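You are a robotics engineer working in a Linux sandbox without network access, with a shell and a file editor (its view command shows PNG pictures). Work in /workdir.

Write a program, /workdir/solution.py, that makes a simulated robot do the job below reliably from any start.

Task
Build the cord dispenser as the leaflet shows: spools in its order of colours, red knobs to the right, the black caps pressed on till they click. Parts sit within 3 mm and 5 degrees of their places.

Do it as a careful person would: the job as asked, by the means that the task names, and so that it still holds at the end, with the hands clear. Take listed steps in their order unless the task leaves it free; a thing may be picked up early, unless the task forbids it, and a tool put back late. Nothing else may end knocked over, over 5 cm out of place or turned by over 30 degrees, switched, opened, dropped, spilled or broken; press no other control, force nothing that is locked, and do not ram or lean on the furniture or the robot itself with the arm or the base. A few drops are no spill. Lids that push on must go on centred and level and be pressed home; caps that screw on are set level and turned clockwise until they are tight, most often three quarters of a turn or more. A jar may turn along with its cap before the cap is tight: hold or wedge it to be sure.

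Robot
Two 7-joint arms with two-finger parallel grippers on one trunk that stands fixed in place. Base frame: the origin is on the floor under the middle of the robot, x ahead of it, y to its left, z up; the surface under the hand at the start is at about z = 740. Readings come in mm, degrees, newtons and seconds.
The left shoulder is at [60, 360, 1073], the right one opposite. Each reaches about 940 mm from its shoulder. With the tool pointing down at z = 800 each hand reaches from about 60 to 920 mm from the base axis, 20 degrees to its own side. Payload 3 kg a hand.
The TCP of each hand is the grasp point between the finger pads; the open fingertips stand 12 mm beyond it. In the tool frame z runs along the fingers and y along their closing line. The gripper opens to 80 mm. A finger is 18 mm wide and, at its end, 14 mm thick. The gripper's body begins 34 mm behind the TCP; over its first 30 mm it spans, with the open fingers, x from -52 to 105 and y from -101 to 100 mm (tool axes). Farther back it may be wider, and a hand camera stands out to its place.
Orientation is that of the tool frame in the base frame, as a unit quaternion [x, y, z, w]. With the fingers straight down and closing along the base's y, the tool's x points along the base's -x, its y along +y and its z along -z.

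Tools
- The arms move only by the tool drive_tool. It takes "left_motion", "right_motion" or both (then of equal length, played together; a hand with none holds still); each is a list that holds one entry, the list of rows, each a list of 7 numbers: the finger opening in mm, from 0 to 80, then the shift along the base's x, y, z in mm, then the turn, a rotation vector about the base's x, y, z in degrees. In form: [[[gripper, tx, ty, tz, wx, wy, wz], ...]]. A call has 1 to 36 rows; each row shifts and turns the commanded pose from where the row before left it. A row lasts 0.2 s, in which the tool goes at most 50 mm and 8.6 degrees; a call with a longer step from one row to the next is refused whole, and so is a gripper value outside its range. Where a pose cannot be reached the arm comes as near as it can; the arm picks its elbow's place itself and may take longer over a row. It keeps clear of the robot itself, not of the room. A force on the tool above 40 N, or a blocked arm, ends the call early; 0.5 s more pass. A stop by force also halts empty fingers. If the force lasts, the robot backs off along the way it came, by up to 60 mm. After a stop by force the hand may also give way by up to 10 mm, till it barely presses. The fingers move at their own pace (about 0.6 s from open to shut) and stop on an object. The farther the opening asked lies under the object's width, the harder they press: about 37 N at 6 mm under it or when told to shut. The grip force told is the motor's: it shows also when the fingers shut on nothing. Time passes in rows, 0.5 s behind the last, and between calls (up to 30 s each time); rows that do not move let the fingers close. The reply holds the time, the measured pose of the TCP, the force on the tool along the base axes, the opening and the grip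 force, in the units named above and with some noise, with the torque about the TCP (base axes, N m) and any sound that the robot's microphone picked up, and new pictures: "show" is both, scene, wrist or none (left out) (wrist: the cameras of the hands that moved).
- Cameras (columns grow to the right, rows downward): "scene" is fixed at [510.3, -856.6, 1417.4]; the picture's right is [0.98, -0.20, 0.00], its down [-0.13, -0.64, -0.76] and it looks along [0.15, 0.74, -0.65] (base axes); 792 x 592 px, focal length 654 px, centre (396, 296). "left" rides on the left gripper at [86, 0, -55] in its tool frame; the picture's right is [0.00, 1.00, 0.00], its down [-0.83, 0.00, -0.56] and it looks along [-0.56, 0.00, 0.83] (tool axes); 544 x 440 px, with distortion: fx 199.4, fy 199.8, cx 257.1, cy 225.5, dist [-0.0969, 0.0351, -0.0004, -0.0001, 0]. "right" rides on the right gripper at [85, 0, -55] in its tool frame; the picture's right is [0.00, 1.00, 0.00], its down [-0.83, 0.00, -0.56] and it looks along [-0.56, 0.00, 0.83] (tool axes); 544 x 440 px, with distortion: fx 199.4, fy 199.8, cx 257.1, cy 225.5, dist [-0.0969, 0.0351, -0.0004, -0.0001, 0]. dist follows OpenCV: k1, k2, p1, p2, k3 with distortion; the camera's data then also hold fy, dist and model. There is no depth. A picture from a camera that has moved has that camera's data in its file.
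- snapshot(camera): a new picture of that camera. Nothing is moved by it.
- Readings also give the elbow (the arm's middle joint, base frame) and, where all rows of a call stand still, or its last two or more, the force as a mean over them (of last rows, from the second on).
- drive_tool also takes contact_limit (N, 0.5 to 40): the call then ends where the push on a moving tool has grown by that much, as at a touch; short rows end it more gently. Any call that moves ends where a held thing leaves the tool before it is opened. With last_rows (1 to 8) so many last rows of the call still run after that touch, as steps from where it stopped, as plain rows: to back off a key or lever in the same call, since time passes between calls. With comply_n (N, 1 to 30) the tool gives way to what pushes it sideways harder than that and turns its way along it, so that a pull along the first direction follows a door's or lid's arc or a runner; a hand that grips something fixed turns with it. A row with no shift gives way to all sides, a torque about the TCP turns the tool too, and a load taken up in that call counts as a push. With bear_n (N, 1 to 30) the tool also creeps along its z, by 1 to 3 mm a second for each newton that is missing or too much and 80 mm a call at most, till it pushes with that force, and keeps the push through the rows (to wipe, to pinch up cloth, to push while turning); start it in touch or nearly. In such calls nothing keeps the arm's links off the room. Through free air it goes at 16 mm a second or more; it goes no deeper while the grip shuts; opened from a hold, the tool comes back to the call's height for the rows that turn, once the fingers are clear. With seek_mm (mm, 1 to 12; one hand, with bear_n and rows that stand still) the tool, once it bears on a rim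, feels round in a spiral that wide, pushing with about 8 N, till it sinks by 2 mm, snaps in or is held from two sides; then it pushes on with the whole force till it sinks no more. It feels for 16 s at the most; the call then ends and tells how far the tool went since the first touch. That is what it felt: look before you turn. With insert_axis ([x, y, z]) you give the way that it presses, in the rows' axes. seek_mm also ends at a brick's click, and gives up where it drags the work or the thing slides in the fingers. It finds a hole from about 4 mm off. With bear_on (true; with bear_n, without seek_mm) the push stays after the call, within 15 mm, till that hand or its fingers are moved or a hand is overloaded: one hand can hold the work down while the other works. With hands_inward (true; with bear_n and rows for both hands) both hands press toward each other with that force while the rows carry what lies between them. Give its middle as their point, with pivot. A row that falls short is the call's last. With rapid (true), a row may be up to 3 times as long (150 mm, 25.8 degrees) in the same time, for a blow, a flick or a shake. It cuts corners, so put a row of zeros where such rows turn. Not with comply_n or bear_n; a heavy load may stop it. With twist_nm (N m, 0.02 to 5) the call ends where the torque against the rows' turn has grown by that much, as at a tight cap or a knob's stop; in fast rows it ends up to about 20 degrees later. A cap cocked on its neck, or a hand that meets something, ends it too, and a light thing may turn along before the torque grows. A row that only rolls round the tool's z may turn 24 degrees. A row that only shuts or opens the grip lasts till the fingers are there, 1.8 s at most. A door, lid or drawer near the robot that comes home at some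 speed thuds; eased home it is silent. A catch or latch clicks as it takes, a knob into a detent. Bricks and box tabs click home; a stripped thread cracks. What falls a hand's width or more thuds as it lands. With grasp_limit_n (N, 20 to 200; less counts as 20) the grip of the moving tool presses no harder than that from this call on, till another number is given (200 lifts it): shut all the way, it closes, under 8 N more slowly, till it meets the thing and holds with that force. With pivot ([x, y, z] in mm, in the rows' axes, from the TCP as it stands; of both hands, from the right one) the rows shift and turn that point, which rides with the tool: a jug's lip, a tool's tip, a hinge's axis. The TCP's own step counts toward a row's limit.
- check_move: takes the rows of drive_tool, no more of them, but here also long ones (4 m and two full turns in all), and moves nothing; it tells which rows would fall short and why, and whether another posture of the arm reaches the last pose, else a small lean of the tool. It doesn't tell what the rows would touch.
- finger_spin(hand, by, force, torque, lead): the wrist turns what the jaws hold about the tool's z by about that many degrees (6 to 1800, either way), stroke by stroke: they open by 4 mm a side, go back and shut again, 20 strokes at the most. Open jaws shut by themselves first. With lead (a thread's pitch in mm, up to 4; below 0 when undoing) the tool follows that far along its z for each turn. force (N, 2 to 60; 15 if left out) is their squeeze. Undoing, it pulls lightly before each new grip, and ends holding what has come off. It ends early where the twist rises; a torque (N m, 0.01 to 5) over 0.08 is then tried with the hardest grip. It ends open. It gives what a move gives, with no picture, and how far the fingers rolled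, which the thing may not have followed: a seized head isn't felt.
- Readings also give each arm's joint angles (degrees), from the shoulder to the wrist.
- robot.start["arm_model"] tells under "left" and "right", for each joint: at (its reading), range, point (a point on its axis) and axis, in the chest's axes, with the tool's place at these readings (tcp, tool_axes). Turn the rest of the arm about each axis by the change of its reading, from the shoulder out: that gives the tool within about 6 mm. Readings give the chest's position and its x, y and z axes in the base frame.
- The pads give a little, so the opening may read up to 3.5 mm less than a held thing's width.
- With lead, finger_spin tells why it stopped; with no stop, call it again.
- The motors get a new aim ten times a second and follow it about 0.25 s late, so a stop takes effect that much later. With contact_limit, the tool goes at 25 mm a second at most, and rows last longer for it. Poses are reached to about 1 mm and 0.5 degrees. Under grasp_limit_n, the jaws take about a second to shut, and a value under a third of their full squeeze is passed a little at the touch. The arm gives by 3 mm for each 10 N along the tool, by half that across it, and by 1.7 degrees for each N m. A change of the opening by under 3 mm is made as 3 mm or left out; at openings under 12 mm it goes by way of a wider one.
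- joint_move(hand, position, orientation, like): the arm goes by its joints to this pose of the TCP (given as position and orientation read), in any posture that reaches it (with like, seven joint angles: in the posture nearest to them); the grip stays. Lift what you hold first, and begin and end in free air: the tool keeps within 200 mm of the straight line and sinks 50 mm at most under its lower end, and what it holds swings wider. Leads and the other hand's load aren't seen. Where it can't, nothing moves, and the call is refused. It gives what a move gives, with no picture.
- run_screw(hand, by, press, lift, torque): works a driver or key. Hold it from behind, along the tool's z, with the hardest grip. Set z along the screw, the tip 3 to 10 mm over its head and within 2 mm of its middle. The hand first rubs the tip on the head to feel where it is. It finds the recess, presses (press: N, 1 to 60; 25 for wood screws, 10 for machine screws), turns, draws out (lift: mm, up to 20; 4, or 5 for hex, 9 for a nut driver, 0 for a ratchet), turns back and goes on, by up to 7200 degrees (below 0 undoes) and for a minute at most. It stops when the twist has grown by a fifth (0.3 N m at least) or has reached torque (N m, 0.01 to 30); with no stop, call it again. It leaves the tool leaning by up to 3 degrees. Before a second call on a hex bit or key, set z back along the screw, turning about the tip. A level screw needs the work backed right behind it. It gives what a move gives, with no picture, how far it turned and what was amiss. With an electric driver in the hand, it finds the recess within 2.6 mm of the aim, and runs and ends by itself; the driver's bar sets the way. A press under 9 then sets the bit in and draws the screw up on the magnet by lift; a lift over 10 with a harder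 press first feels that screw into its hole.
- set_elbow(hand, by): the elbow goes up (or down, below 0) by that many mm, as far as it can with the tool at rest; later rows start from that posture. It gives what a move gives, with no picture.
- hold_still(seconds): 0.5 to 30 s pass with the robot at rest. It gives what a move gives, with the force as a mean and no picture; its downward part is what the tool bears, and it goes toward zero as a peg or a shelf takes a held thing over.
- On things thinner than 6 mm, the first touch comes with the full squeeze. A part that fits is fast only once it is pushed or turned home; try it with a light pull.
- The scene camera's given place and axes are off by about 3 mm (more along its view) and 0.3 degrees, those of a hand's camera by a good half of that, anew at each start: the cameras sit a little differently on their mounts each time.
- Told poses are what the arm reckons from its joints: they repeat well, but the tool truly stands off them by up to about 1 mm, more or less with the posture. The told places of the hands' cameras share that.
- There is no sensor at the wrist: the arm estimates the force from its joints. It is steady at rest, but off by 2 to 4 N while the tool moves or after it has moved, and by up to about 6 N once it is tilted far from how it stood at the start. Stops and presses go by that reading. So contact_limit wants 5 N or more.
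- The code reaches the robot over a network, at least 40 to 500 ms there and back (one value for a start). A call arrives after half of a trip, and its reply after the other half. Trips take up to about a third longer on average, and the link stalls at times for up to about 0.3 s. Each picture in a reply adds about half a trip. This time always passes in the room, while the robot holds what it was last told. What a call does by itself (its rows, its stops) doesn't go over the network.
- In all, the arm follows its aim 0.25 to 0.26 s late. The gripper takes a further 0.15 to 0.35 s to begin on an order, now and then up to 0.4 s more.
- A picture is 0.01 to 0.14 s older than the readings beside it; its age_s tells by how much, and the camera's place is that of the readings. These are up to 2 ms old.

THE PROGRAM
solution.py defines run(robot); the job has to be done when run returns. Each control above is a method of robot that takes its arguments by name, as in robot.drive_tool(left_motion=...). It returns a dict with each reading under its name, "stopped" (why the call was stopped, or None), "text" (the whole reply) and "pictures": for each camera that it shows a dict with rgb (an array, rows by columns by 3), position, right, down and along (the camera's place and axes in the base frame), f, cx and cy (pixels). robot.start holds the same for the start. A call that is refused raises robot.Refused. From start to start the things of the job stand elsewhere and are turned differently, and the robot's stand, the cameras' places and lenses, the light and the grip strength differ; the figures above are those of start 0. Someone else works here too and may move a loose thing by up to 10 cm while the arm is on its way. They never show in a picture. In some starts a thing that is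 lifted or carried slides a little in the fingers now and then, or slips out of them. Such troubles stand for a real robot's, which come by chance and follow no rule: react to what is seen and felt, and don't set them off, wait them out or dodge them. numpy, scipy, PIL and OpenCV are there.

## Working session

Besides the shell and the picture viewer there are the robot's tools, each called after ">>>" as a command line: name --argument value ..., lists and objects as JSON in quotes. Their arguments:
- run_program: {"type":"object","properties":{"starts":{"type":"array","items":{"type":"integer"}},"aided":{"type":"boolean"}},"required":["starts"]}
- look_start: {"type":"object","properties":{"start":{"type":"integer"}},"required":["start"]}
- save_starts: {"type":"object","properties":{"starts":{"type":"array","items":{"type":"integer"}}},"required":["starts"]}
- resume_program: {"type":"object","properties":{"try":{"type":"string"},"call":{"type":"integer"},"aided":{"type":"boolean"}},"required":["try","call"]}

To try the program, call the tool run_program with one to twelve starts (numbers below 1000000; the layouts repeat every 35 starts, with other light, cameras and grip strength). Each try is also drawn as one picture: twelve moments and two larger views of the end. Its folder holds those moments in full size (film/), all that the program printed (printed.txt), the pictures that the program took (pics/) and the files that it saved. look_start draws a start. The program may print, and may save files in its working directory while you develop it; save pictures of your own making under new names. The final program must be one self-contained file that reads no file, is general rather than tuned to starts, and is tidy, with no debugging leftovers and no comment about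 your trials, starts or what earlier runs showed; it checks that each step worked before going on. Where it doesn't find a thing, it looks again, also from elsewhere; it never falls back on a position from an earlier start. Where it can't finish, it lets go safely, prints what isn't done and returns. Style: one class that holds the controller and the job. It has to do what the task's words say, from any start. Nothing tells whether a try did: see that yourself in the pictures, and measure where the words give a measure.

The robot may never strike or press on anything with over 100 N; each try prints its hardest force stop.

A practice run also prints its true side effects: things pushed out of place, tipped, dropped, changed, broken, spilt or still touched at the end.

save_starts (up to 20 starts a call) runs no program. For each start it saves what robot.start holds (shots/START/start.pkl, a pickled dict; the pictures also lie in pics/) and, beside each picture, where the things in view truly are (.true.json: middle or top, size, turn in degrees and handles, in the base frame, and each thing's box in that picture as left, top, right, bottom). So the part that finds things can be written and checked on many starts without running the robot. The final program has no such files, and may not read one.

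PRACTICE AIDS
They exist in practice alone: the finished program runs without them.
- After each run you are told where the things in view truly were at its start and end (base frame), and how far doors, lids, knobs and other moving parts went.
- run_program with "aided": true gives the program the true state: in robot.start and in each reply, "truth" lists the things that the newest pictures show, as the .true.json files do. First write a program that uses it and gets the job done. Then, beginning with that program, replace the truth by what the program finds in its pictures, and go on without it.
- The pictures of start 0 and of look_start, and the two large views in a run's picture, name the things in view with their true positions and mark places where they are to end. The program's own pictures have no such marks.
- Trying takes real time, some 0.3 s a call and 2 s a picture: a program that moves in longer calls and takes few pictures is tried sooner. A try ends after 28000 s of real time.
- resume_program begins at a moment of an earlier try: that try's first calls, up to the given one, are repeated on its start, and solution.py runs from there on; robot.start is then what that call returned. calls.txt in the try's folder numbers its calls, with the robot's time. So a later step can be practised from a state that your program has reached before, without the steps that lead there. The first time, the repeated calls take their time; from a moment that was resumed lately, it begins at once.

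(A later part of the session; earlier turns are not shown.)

```bash
cd /workdir; sed -n 1760,2181p solution.py
```

```text
        things = [(self.spool_board, SPOOL_BOARD_SHAPE), (self.rod_board, ROD_BOARD_SHAPE),
                  (self.leaflet, LEAFLET_SHAPE), (self.plinth if plinth else None, PLINTH_SHAPE),
                  (self.table, VERGES),
                  (pose_at(TABLE * Z), [((0, 0, -100 if table else -3000), (2000, 2000, 100))]),
                  *((part.pose, part.kind.shape) for part in self.standing() if not ignored(part))]
        return np.vstack([boxes_at(pose, shape) for pose, shape in things if pose is not None])

    def standing(self, without=None):
        held = self.load and self.load.part
        return [part for part in self.parts if not (part.lost or part is without or part is held)]

    def screened(self, view, without=None):
        """The view, told which parts may hide something from it."""
        poses = [(part.pose, part.kind) for part in self.standing(without) if not part.rough]
        if self.load:
            poses.append((compose(self.measured(self.load.hand), self.load.held), self.load.part.kind))
        view.blocks = [(compose(pose, pose_at(middle)), np.add(half, -1.5 if kind is SPOOL else 0.5))
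                       for pose, kind in poses for middle, half in kind.shape if distance(pose, view.eye) < 350]
        return view

    def grips(self, part, start, hands, tight=False, hopeful=False):
        """The free ways to grip the part at start.

        Tight ones may brush what stands about; hopeful ones disregard what is only roughly known.
        """
        obstacles, grips = self.obstacles(lambda mate: mate is part or hopeful and mate.rough), []
        for (rank, hand), grasp in product(enumerate(hands), part.kind.grasps + part.kind.spare_grasps * tight):
            hold = best_hold(hand, part, [start], grasp.pose, grasp.width + FINGER_ROOM, obstacles, roll=9 + 16 * tight)
            squeezed = tight and not hold and best_hold(hand, part, [start], grasp.pose, grasp.width + 2, obstacles,
                                                        roll=25)
            if hold or squeezed:
                cost, pose = hold or squeezed
                grips.append(Record(cost=cost + grasp.penalty + 20 * rank + 25 * (not hold), hand=hand, grasp=grasp,
                                    start=start, pose=pose, opening=grasp.width + (FINGER_ROOM if hold else 6)))
        return sorted(grips, key=lambda grip: grip.cost)

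    def best_grip(self, part, grips, goals):
        """The best of these grips with which the part can be brought to all the goals."""
        obstacles, least, best = self.obstacles(lambda mate: mate is part), np.inf, None
        for grip in grips:
            hold = grip.cost < least and best_hold(grip.hand, part, goals, grip.grasp.pose,
                                                   grip.grasp.width + FINGER_ROOM, obstacles, grip.pose)
            if hold and grip.cost + hold[0] < least:
                least, best = grip.cost + hold[0], grip
        return best

    def plan(self, part, goals, hands, start=None, **options):
        """The best grip that takes the part from start, or from where it lies, straight to the goals."""
        grips = self.grips(part, part.pose if start is None else start, hands, **options)
        grips = [grip for grip in grips if not grip.grasp.give]
        return self.best_grip(part, grips, goals) if goals else next(iter(grips), None)

    def stances(self, place, rests):
        return [pose_at((*place[:2], TABLE + height), self.table[3] + turn, pitch, roll)
                for height, pitch, roll in rests for turn in (0, 180, 90, -90)]

    def resting_places(self, part):
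        """Free poses in which the part can be left to be gripped anew: empty cradles, then open places on the table."""
        cradles = [mate.cradle for mate in self.parts if mate.kind is part.kind and mate.cradle is not None]
        empty = [cradle for cradle in cradles if all(distance(cradle, mate.pose) > 35 for mate in self.standing())]
        yield from sorted(empty, key=lambda cradle: distance(cradle, part.pose))
        obstacles = self.obstacles(lambda mate: mate is part, table=False)
        places = [point_on(self.table, (x, y, 0)) for x in range(70, 330, 20) for y in range(-450, 451, 12)]
        places = [place for place in places if min(stretch(hand, pose_at(place)) for hand in HANDS) < REACH - 10]
        places.sort(key=lambda place: distance(place, part.pose) + distance(place, self.plinth))
        for rest, margin in product(part.kind.rests, (45, 22)):
            offered = []
            for pose in (pose for place in places for pose in self.stances(place, [rest])):
                if not (any(old[3] == pose[3] and distance(old, pose) < 55 for old in offered)
                        or overlap(boxes_at(pose, part.kind.shape, margin), obstacles)):
                    offered.append(pose)
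                    yield pose

    def relay(self, part, tight, useful):
        """Takes the part to a useful resting place, if it can."""
        hands = sorted(HANDS, key=lambda hand: stretch(hand, pose_at(part.pose[:3])))
        grips = self.grips(part, part.pose, hands, tight)
        for rest in self.resting_places(part) if grips else ():
            grip = self.best_grip(part, grips, [rest])
            if grip and useful(settled(part, rest)):
                self.pick(part, grip)
                self.set_down(rest)
                return True
        return False

    def fetch(self, part, hands, seats, located=False):
        """Picks the part up so that it can go to these poses on the plinth, first moving it or others if need be."""
        def leads_on(rest):
            return self.plan(part, goals, hands, rest, tight=tight)

        def turns_over(rest):
            grips = self.grips(part, rest, HANDS, tight=True)
            return any(self.best_grip(part, grips, [stance]) and leads_on(settled(part, stance))
                       for stance in self.stances(rest, part.kind.rests))

        for attempt in range(7):
            if attempt or not located:
                self.locate(part)
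            goals = [compose(self.plinth, seat) for seat in seats]
            if not self.plan(part, goals, hands) and self.plan(part, goals, hands, hopeful=True):
                for mate in self.neighbours(part, 130):
                    if mate.rough:
                        self.locate(mate)
            for tight in (False, True):
                grip = self.plan(part, goals, hands, tight=tight)
                if grip:
                    self.pick(part, grip)
                    return grip.hand
                if self.relay(part, tight, leads_on):
                    break
            else:
                if not self.relay(part, True, turns_over):
                    self.make_room(part)
        raise Setback(f"no way to grip {part.name}")

    def neighbours(self, part, reach):
        return sorted((mate for mate in self.standing(part) if distance(mate.pose, part.pose) < reach),
                      key=lambda mate: distance(mate.pose, part.pose))

    def make_room(self, part):
        """Gives the fingers room round a part: slides it clear, or moves a loose neighbour or else the plinth away."""
        if part.kind is CHEEK and self.slide_clear(part):
            return
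        for mate in self.neighbours(part, 75):
            if mate.kind in (SPOOL, CAP) and (mate.local is None or mate.kind is SPOOL and not self.has_rod(mate)):
                self.locate(mate)
                if self.relay(mate, True, lambda rest: distance(rest, part.pose) > 70):
                    return
        if self.cheeks[0].local is not None and part.pose[2] < PLINTH_TOP and distance(part.pose, self.plinth) < 220:
            away = shifted(self.plinth, 75 * unit((self.plinth - part.pose)[:3] * [1, 1, 0]))
            self.slide_plinth(next(self.plinth_sites(lambda site: distance(site, away)), self.plinth))
            self.locate(part)
            if self.relay(part, True, lambda rest: distance(rest, part.pose) > 70):
                return self.bring_plinth()
        raise Setback(f"no way to grip {part.name}")

    def slide_clear(self, cheek):
        """Presses the fingertips on a cheek that lies on its side, and slides it to an open place, if there is one."""
        along, face, _ = axes_of(*cheek.pose[3:]).T
        heading = np.degrees(np.arctan2(along[1], along[0]))
        obstacles = self.obstacles(lambda mate: mate is cheek, table=False)
        options = []
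        for length, way in product(range(30, 181, 15), range(0, 360, 10)) if abs(face[2]) > 0.8 else ():
            shift = length * axes_of(heading + way)[:, 0]
            end = pose_at((*(cheek.pose[:3] + shift)[:2], TABLE + CHEEK_HALF[1]), heading, 0, 90)
            room = boxes_at(end, [((0, 0, 0), CHEEK_HALF + (5, 0, 22))])
            if point_in(self.table, end[:3])[0] > 45 and not overlap(room, obstacles):
                rubs = sum(overlap(boxes_at(shifted(cheek.pose, share * shift), CHEEK.shape, margin), obstacles)
                           for share, margin in product((0.2, 0.4, 0.6, 0.8), (-4, -1.5, 1)))
                options.append((length + 30 * rubs, shift, end))
        options.sort(key=lambda option: option[0])
        useful = (option for option in options if self.can_stand_up(cheek, option[2]))
        ways = product(islice(useful, 30), reversed(HANDS), (0, -22, 22, -35, 35), range(0, 360, 45))
        for (_, shift, end), hand, pitch, turn in ways:
            start = pose_at(cheek.pose[:3] + 20 * Z, heading + turn, pitch)
            if all(reaches(hand, pose) and not overlap(boxes_at(pose, hand_shape(0)), obstacles)
                   for pose in (shifted(start, share * shift) for share in (0, 0.33, 0.67, 1))):
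                self.travel(hand, shifted(start, 15 * Z), opening=0, rest=2)
                self.move(hand, shifted(start, -10 * Z), feel=7)
                rows = self.rows(hand, [], rest=3) + self.rows(hand, [shifted(self.aim[hand], shift)], 6)
                self.drive({hand: rows}, bear_n=14)
                self.aim[hand], cheek.pose = self.measured(hand), end
                self.drive_on(hand, 45 * Z, speed=10)
                return True
        return False

    def can_stand_up(self, cheek, pose):
        grips = self.grips(cheek, pose, HANDS, tight=True)
        return any(self.best_grip(cheek, grips, [stance]) for stance in self.stances(pose, CHEEK.rests[:2]))

    def close_on(self, part, plan, together=False):
        """Lowers the open fingers round the part and shuts them."""
        hand, width = plan.hand, plan.grasp.width
        rise = heights(boxes_at(plan.start, part.kind.shape))[1] + 18 - plan.pose[2]
        above = shifted(plan.pose, rise * way_out(plan.pose))
        self.travel(hand, above, together=together, opening=min(plan.opening + 6 * (part.kind is CHEEK), 80), rest=2)
        self.correct(hand, above, 1.0)
        if self.move(hand, plan.pose, feel=11, rest=2):
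            self.correct(hand, plan.pose, 1.2 if part.kind is SPOOL else 0.7)
        blocked = distance(self.measured(hand), plan.pose) > 3.5
        if blocked or not -3.5 - plan.grasp.give < self.grip(hand, 0) - width < 2.5:
            part.bad_grasps.append(plan.pose)
            self.open_and_leave(hand, width)
            raise Setback(f"the fingers did not get hold of {part.name}")

    def take(self, part, plan):
        """Notes how the part sits between the shut fingers."""
        held = compose(relative(self.measured(plan.hand), plan.pose) * [1, 0, 1, 0, 1, 0], inverse(plan.grasp.pose))
        width = self.reading[plan.hand + "_grip_width"] if plan.grasp.give else plan.grasp.width
        self.load = Record(hand=plan.hand, part=part, width=width, origin=plan.start, gripped=held, held=held)
        part.local, part.bad_grasps = None, []

    def pick(self, part, plan):
        self.close_on(part, plan)
        self.take(part, plan)
        if part.untouched and part.kind is not CHEEK and plan.start[2] > TABLE + 18:
            part.cradle = plan.start
        part.untouched = False
        self.drive_on(plan.hand, 24 * Z, speed=10)

    def slide_in(self, view):
        return measure_slide(view, self.load.part, self.load.gripped)

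    def note_slide(self, view):
        """Allows for it if a held cheek or rod has slid in the fingers; spools and caps are set by feel."""
        if self.load and self.load.part.kind in (CHEEK, ROD):
            held, score = self.slide_in(view)
            if score > 0.55:
                self.load.held = held

    def holding_at(self, pose, near=None):
        """The hand's pose at which the held part has this pose: the best one, or the one most like near."""
        load = self.load
        best = near is None and best_hold(load.hand, load.part, [pose], inverse(load.held), load.width + FINGER_ROOM,
                                          self.obstacles(), self.aim[load.hand])
        if best:
            return best[1]
        options = [way[0] for way in holds(load.hand, load.part, [pose], inverse(load.held))]
        if not options:
            raise Setback(f"{load.part.name} cannot be taken there")
        return min(options, key=lambda hold: angle_between(hold, self.aim[load.hand] if near is None else near))

    def arrive(self, hand, where):
        """Takes the hand to where() near the plinth, and sees whether the plinth and the held part are as they were."""
        self.see_plinth(hand)
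        view = self.travel(hand, where(), show=True)
        if not self.plinth_stays(view):
            self.see_plinth(hand, again=True)
            view = self.travel(hand, where(), show=True)
        self.note_slide(view)

    def set_down(self, pose):
        hand, kind = self.load.hand, self.load.part.kind
        self.note_slide(self.travel(hand, shifted(self.holding_at(pose), 40 * Z), show=kind in (CHEEK, ROD)))
        target = self.holding_at(pose)
        if kind is CHEEK and pose[2] > TABLE + 35 and abs(axes_of(*pose[3:])[2, 2]) > 0.9:
            self.ease_in(hand, target)
        else:
            self.settle(hand, shifted(target, 18 * Z), speed=8)
            self.move(hand, shifted(target, -Z), feel=8, rest=2)
        self.let_go(settled(self.load.part, pose))

    def let_go(self, pose, local=None):
        load, self.load = self.load, None
        load.part.pose, load.part.local, load.part.lost = pose, local, False
        self.open_and_leave(load.hand, load.width)

    def open_and_leave(self, hand, width):
        self.opening[hand] = width + FINGER_ROOM
        clear = shifted(self.aim[hand], 42 * way_out(self.aim[hand]))
        self.play(hand, self.rows(hand, [], rest=5) + self.rows(hand, [clear], 10))

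    def lose(self):
        """The held part is gone; it is to be sought under the hand, a little way back."""
        load, self.load = self.load, None
        load.part.pose, load.part.lost = compose(self.measured(load.hand), load.held), True
        if load.part.kind is not ROD or not self.threaded(load.part):
            back = (load.origin - load.part.pose)[:2]
            load.part.pose[:3] = *load.part.pose[:2] + unit(back) * min(np.linalg.norm(back) / 3, 35), TABLE + 22

    # ---------------------------------------------------------------- looking

    def find_mount(self, hand):
        """A first measure of how the hand's camera sits, from its own finger pads."""
        picture = self.reading["pictures"][hand]
        self.gains[hand] = white_balance(picture)
        view = make_view(picture, self.reading[hand + "_position"], self.reading[hand + "_grip_width"], np.zeros(6))
        fits = (fit([view], lambda mount, view: pad_outline(mounted(view, mount)), [0.8 * a, b, 0.6 * a, 0, 0, 0],
                    [4, 4, 4, 0.1, 0.1, 0.2], widths=(5, 3, 2, 2)) for a, b in product((-3, 0, 3), repeat=2))
        self.mount[hand] = best_of(fits)[0]

    def view(self, hand):
        return make_view(self.reading["pictures"][hand], self.reading[hand + "_position"],
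                         self.reading[hand + "_grip_width"], self.mount[hand], self.gains[hand])

    def look_from(self, hand, pose):
        """A picture from this pose, or from as near it as the hand can safely go."""
        while stretch(hand, pose) > REACH - 6:
            pose = shifted(pose, 5 * unit(SHOULDERS[hand] - pose[:3]) * [1, 1, 0])
        while pose[2] < 1000 and not self.free(hand, [pose], 80):
            pose = shifted(pose, 8 * Z)
        return self.travel(hand, pose, opening=80, show=True)

    def look_at(self, hand, target, heading, gap, pitch=0.0):
        ahead = axes_of(heading, pitch) @ DOWN @ (CAMERA_PLACE + gap * CAMERA_AXES[:, 2])
        return self.look_from(hand, pose_at(target - ahead, heading, pitch))

    # ----------------------------------------------------------------- moving

    def measured(self, hand):
        axes = Rotation.from_quat(self.reading[hand + "_orientation"]).as_matrix() @ DOWN
        return pose_from(self.reading[hand + "_position"], axes, self.aim[hand][3])

    def rows(self, hand, poses, speed=40, spin=7.5, rest=0, start=None):
        """Rows that lead the hand through these poses, each with the pose at which it leaves the hand."""
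        rows, last = [], self.aim[hand] if start is None else start
        for pose in poses:
            pose = unwound(hand, last, pose)
            turn = max(abs(pose[3] - last[3]), angle_between(last, pose)) + np.abs(pose[4:] - last[4:]).max() / 2
            for step in blend(last, pose, int(max(distance(last, pose) / speed, turn / spin)) + 2)[1:]:
                twist = Rotation.from_matrix(axes_of(*step[3:]) @ axes_of(*last[3:]).T).as_rotvec()
                rows.append(([self.opening[hand], *(step - last)[:3], *np.degrees(twist)], step))
                last = step
        return rows + [([self.opening[hand], 0, 0, 0, 0, 0, 0], last)] * rest

    def drive(self, rows, **options):
        """Plays each hand's rows, and tells whether they were stopped."""
        motions = {hand + "_motion": [[list(map(float, row)) for row, _ in own]] for hand, own in rows.items()}
        try:
            self.reading = self.robot.drive_tool(**motions, **options)
        except self.robot.Refused as refusal:
            raise Setback(str(refusal))
        sounds = [line for line in self.reading["text"].splitlines() if line.startswith("heard")]
        self.clicks += any("snap" in sound or "click" in sound for sound in sounds)
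        for hand, own in rows.items():
            self.aim[hand] = own[-1][1]
        if self.reading["stopped"]:
            self.aim = {hand: self.measured(hand) for hand in HANDS}
        if self.load and (self.reading[self.load.hand + "_grip_width"] < self.load.width - 5
                          or "left the tool" in (self.reading["stopped"] or "")):
            name = self.load.part.name
            self.lose()
            raise Setback(f"{name} slipped out of the fingers")
        return bool(self.reading["stopped"])

    def play(self, hand, rows, feel=None, show=False):
        """With feel, it goes slowly and gives False where it meets so many newtons; with show, it takes a picture."""
        for first in range(0, len(rows), 36):
            options = {"contact_limit": feel} if feel else {"show": "wrist"} if show and first + 36 >= len(rows) else {}
            if self.drive({hand: rows[first:first + 36]}, **options):
                if feel:
                    return False
                raise Setback(f"the {hand} hand was stopped: {self.reading['stopped']}")
        return True

    def move(self, hand, *poses, speed=40, spin=7.5, rest=0, feel=None):
        return self.play(hand, self.rows(hand, poses, min(speed, 4) if feel else speed, spin, rest), feel)

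    def move_both(self, goals, speed, rest=0):
        """Moves the hands together, and tells whether they were stopped."""
        rows = {hand: self.rows(hand, [goals[hand]], speed) for hand in HANDS}
        count = max(map(len, rows.values())) + rest
        return self.drive({hand: own + self.rows(hand, [], rest=count - len(own), start=own[-1][1])
                           for hand, own in rows.items()})

    def drive_on(self, hand, shift, **options):
        return self.move(hand, shifted(self.aim[hand], shift), **options)

    def settle(self, hand, pose, **options):
        self.move(hand, pose, rest=2, **options)
        self.correct(hand, pose)

    def correct(self, hand, pose, leeway=0.5):
        """Brings the hand from near this pose to within leeway of it, unless it is blocked or its joints stick."""
        if distance(self.aim[hand], pose) > 0.1:
            self.move(hand, pose, speed=8, rest=2)
        pose = unwound(hand, self.aim[hand], pose)
        for _ in range(4):
            error = pose - self.measured(hand)
            if np.abs(error / [1, 1, 1, 0.7, 0.7, 0.7]).max() < leeway or np.abs(error).max() > 12:
                break
            self.move(hand, self.aim[hand] + 0.7 * error, speed=8, rest=2)
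            if distance(self.measured(hand), pose) > max(0.85 * np.linalg.norm(error[:3]), 2.3):
                self.move(hand, self.aim[hand] - 0.7 * error, speed=8, rest=2)
                break
        self.aim[hand] = (self.measured(hand) + pose) / 2
        if distance(self.measured(hand), pose) > 3 or angle_between(self.measured(hand), pose) > 3:
            self.aim[hand] = self.measured(hand)
            raise Setback(f"the {hand} hand does not reach its place")

    def grip(self, hand, opening):
        self.opening[hand] = opening
        for _ in range(2):
            if not self.drive({hand: self.rows(hand, [], rest=5)}):
                break
        return self.reading[hand + "_grip_width"]

    def free(self, hand, poses, opening):
        """Whether the hand keeps well clear of everything at these poses, and so does its load, even if that sinks."""
        obstacles = np.vstack([self.obstacles(), boxes_at(pose_at((0, 0, TABLE)), [((0, 0, 0), (2000, 2000, 32))])])
        for pose in poses:
            boxes = [boxes_at(pose, hand_shape(opening), 8)]
            if self.load and self.load.hand == hand:
                held = compose(pose, self.load.held)
                boxes += [boxes_at(shifted(held, -sunk * Z), self.load.part.kind.shape, 8) for sunk in (0, 18)]
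            if overlap(np.vstack(boxes), obstacles):
                return False
        return True

    def travel(self, hand, pose, together=False, opening=None, rest=0, show=False):
        """Goes up as far as needed, across and down to this pose. The other hand makes way, unless together is set."""
        start = self.aim[hand]
        pose = unwound(hand, start, pose)
        path = blend(start, pose, int(distance(start, pose) / 14 + abs(pose[3] - start[3]) / 8) + 2)
        gaps = path[:, :2] - self.aim[other(hand)][:2]
        if not together and ((np.linalg.norm(gaps, axis=1) < 270) | (SIDES[hand] * gaps[:, 1] > -150)).any():
            self.park(other(hand))
        loaded = self.load and self.load.hand == hand
        opening = self.opening[hand] if loaded or opening is None else opening
        for level in np.arange(min(start[2], pose[2], 1000), 1008, 8):
            path[:, 2] = np.linspace(max(start[2], level), max(pose[2], level), len(path))
            if self.free(hand, path, max(opening, self.opening[hand])):
                break
        rows = self.rows(hand, [path[0]], 20, rest=1) if path[0, 2] > start[2] + 1 else []
        self.opening[hand] = opening
        descends = path[-1, 2] > pose[2] + 1
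        speed, spin = (28, 6) if loaded else (40, 7.5)
        rows += self.rows(hand, [path[-1]], speed, spin, 2 * descends, rows[-1][1] if rows else None)
        rows += self.rows(hand, [pose], 12, rest=2 if show else rest, start=rows[-1][1])
        self.play(hand, rows, show=show)
        reached = self.measured(hand)
        if (show or rest > 1) and (distance(reached, pose) > 2 or angle_between(reached, pose) > 1.5):
            self.aim[hand] = reached
        return self.view(hand) if show else None

    def park(self, hand):
        if distance(self.aim[hand], PARKING[hand]) > 5:
            self.travel(hand, PARKING[hand], together=True, opening=80)


def run(robot):
    Assembler(robot).build()
```

```bash
cd /workdir; cat w/spoolerr.py; cat w/ev.sh; cat w/errs.py; python3 w/spoolerr.py 053 054 2>&1 | tail -50
```

```text
import re,glob,sys,numpy as np
N=dict(green='fern',blue='cobalt',purple='iris',red='cherry',orange='tangerine',yellow='canary'); NOM=dict(green=-45.7,blue=0,purple=45.7,red=-45.7,orange=0,yellow=45.7)
R={k:[] for k in N}
for pre in sys.argv[1:]:
  for f in sorted(glob.glob(f'/workdir/runs/{pre}*/trace.txt')):
    t=open(f).read()
    if ' finish' not in t: continue
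    last=[l for l in t.split('\n') if 'plinth [' in l and 'true-est' in l][-1]
    ch=[float(m) for m in re.findall(r'dispenser cheek \[ *([-\d.]+)',t)[:2]]
    for c,n in N.items():
        m=float(re.search(c+r' \[ *([-\d.]+)',last)[1])-NOM[c]; e=float(re.search(n+r' cord spool \[ *([-\d.]+)',t)[1])
        R[c].append((m,(e+e-np.mean(ch))/2-0))
for c,v in R.items():
    v=np.array(v); print(c,'meas',v[:,0].mean().round(2),v[:,0].std().round(2),'true',v[:,1].mean().round(2),v[:,1].std().round(2),'true-meas sd',(v[:,1]-v[:,0]).std().round(2), [tuple(map(float,r.round(1))) for r in v if abs(r[1])>1.7])
#!/bin/bash
# ev.sh RUNPREFIX : setbacks and verdicts
for f in /workdir/runs/$1*/trace.txt; do echo "$(basename $(dirname $f)): $(grep SETBACK $f | sed 's/^ *\([0-9]*\) .*SETBACK \(the \)\?/\1:/' | cut -c1-55 | tr '\n' '|') $(grep VERDICT $f | sed 's/.*VERDICT//; s/|.*//' | cut -c1-120)"; done
import glob,re,sys,numpy as np
np.set_printoptions(precision=1,suppress=True)
E=[]
for pre in sys.argv[1:]:
  for f in glob.glob(f'/workdir/runs/{pre}*/trace.txt'):
    L=open(f).read().split('\n')
    i=[k for k,l in enumerate(L) if 'VERDICT' in l]
    if not i: continue
    rows=L[i[0]-12:i[0]]
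    try: e=np.array([[float(x) for x in re.search(r'\[(.*)\]',l).group(1).split()] for l in rows])
    except Exception: continue
    if np.abs(e).max()<5: E.append(e)
E=np.array(E); print(len(E))
for n,k in zip('cheekR cheekL fern cobalt iris cherry tang canary rodB rodF capB capF'.split(),range(12)):
    print(n,'mean',E[:,k].mean(0),'sd',E[:,k].std(0),'max',np.linalg.norm(E[:,k],axis=1).max().round(1))
green meas 0.17 0.33 true 0.09 0.46 true-meas sd 0.38 []
blue meas 0.48 0.5 true 0.82 0.67 true-meas sd 0.41 [(1.1, 1.8), (1.3, 1.8), (1.2, 1.8), (1.3, 2.0), (0.9, 1.8)]
purple meas 0.09 0.23 true 0.74 0.47 true-meas sd 0.41 []
red meas 0.24 0.45 true 0.25 0.55 true-meas sd 0.35 []
orange meas 0.65 0.67 true 0.85 0.8 true-meas sd 0.35 [(1.6, 1.8), (1.3, 1.8), (1.5, 2.2), (1.5, 1.8), (1.2, 2.2)]
yellow meas -0.08 0.26 true 0.53 0.41 true-meas sd 0.36 []
```

```bash
cd /workdir; grep -n "true-est" runs/054_start88/trace.txt | sed 's/true-est.*green/ green/' | cut -c1-260 | tail -22; tail -16 runs/054_start88/trace.txt | cut -c1-160
```

```text
182: 119  314.3    =  [829.   80.  765.3  91.3   0.    0. ] true-est [-0.   0.   0.7] yaw 0.0 tilt 90
189: 126  338.1   =  held-gripped [0. 0. 0. 0. 0. 0.] true-est [-0.2  0.3  1. ] yaw -176.0 tilt 90
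192: 135  355.4   = [v53 v54] plinth [651.1 -72.4 768.  -90.5]  green [-45.   28.   14.5   0. ] blue [ 0.8 28.  14.5  0. ] purple [46.4 28.  14.5  0. ]
200: 137  362.1    =  [706.2 159.6 765.3  91.3   0.    0. ] true-est [-0.5  0.2 -0.3] yaw -179.0 tilt 90
207: 142  374.9   =  held-gripped [ 0.  0.  0.  0. -0.  0.] true-est [0.2 0.6 0.5] yaw 179.0 tilt 90
210: 149  389.5   = [v58 v59] plinth [650.9 -72.5 767.9 -90.5]  green [-45.   28.   14.5   0. ] blue [ 1.  28.  14.5  0. ] purple [46.5 28.  14.5  0. ]
214: 152  400.7   = [v60 v61] plinth [652.  -72.5 768.5 -90.5]  green [-44.4  28.   14.5   0. ] blue [ 1.7 28.  14.5  0. ] purple [47.2 28.  14.5  0. ]
219: 154  408.0   =  [ 641.5 -482.4  766.6   91.5    0.     0. ] true-est [ 1.4 -1.7  0.4] yaw -179.0 tilt 90
231: 171  444.3   =  held-gripped [-0.   0.  -0.  -0.7 -0.   0.9] true-est [ 1.4 -0.2  0.7] yaw 180.0 tilt 90
236: 178  473.7    = [v67 v68] plinth [652.  -72.1 768.2 -90.5]  green [-44.2  28.   14.5   0. ] blue [ 1.8 28.  14.5  0. ] purple [46.5 28.  14.5  0. ]
243: 180  485.7   =  [ 696.3 -481.6  766.6   90.2    0.     0. ] true-est [ 1.6 -0.1  0.4] yaw -179.0 tilt 90
255: 193  516.0   =  held-gripped [-0.   0.3 -0.   0.2 -0.  -0.3] true-est [1.1 0.4 0.1] yaw 179.0 tilt 90
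261: 200  546.0    = [v74 v75] plinth [651.8 -72.2 768.6 -90.7]  green [-44.4  28.   14.5   0. ] blue [ 1.7 28.  14.5  0. ] purple [46.5 28.  14.5  0. ]
265: 203  558.2   = [v76 v77] plinth [650.7 -72.  767.9 -90.7]  green [-44.9  28.   14.5   0. ] blue [ 0.9 28.  14.5  0. ] purple [45.8 28.  14.5  0. ]
273: 206  567.0    =  [647.3  78.3 761.1 -87.4   0.    0. ] true-est [-0.7  0.7 -0.1] yaw -179.0 tilt 90
280: 212  577.7   =  held-gripped [0. 0. 0. 0. 0. 0.] true-est [-0.3  0.7 -0.2] yaw 177.0 tilt 90
296: 238  623.7   = [v82 v83] plinth [650.6 -72.  768.  -90.7]  green [-44.9  28.   14.5   0. ] blue [ 0.8 28.  14.5  0. ] purple [45.5 28.  14.5  0. ]
304: 241  632.0    =  [646.2 157.9 761.1 273.7   0.    0. ] true-est [-0.   0.8 -0.1] yaw -178.0 tilt 90
311: 247  643.2   =  held-gripped [0. 0. 0. 0. 0. 0.] true-est [-0.5  0.6  0.4] yaw 179.0 tilt 90
326: 273  692.9   = [v88 v89] plinth [651.9 -72.3 768.5 -90.6]  green [-44.   28.   14.5   0. ] blue [ 1.8 28.  14.5  0. ] purple [46.5 28.  14.5  0. ]
329: 275  699.7   = [v90 v91] plinth [651.8 -72.1 768.5 -90.6]  green [-44.1  28.   14.5   0. ] blue [ 1.8 28.  14.5  0. ] purple [46.4 28.  14.5  0. ]
332: 278  714.6   = [v92 v93] plinth [650.9 -71.9 767.8 -90.7]  green [-44.9  28.   14.5   0. ] blue [ 1.  28.  14.5  0. ] purple [45.9 28.  14.5  0. ]
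 278  714.6  cheek_error left cheek [v92 v93]
 278  714.6   = [ 0.1  1.1  0.2  0.1 -0.3  0. ]
 278  714.6 recover 
 281  721.6 dispenser cheek [1.5 0.3 0.3] 0
 281  721.6 dispenser cheek [-0.5 -1.3  0.3] 0
 281  721.6 fern cord spool [ 1.2 -0.8  0.7] 0
 281  721.6 cobalt cord spool [ 1.5 -1.  -0.3] 0
 281  721.6 iris cord spool [ 0.8 -0.2 -0.3] 1.0
 281  721.6 cherry cord spool [ 0.2  0.2 -0.3] 0
 281  721.6 tangerine cord spool [ 2.5 -1.  -0.3] 0
 281  721.6 canary cord spool [ 0.8 -0.2 -0.3] 1.0
 281  721.6 spool rod [-0.3 -0.9  0.2] 0
 281  721.6 spool rod [-0.3 -0.9  0.2] 0
 281  721.6 rod cap [-0.3 -1.6  0.2] 0
 281  721.6 rod cap [-0.3 -1.6  0.2] 0
 281  721.6 VERDICT worst 2.7 far 0 tangerine cord spool [ 2.5 -1.  -0.3] 0 | []
```

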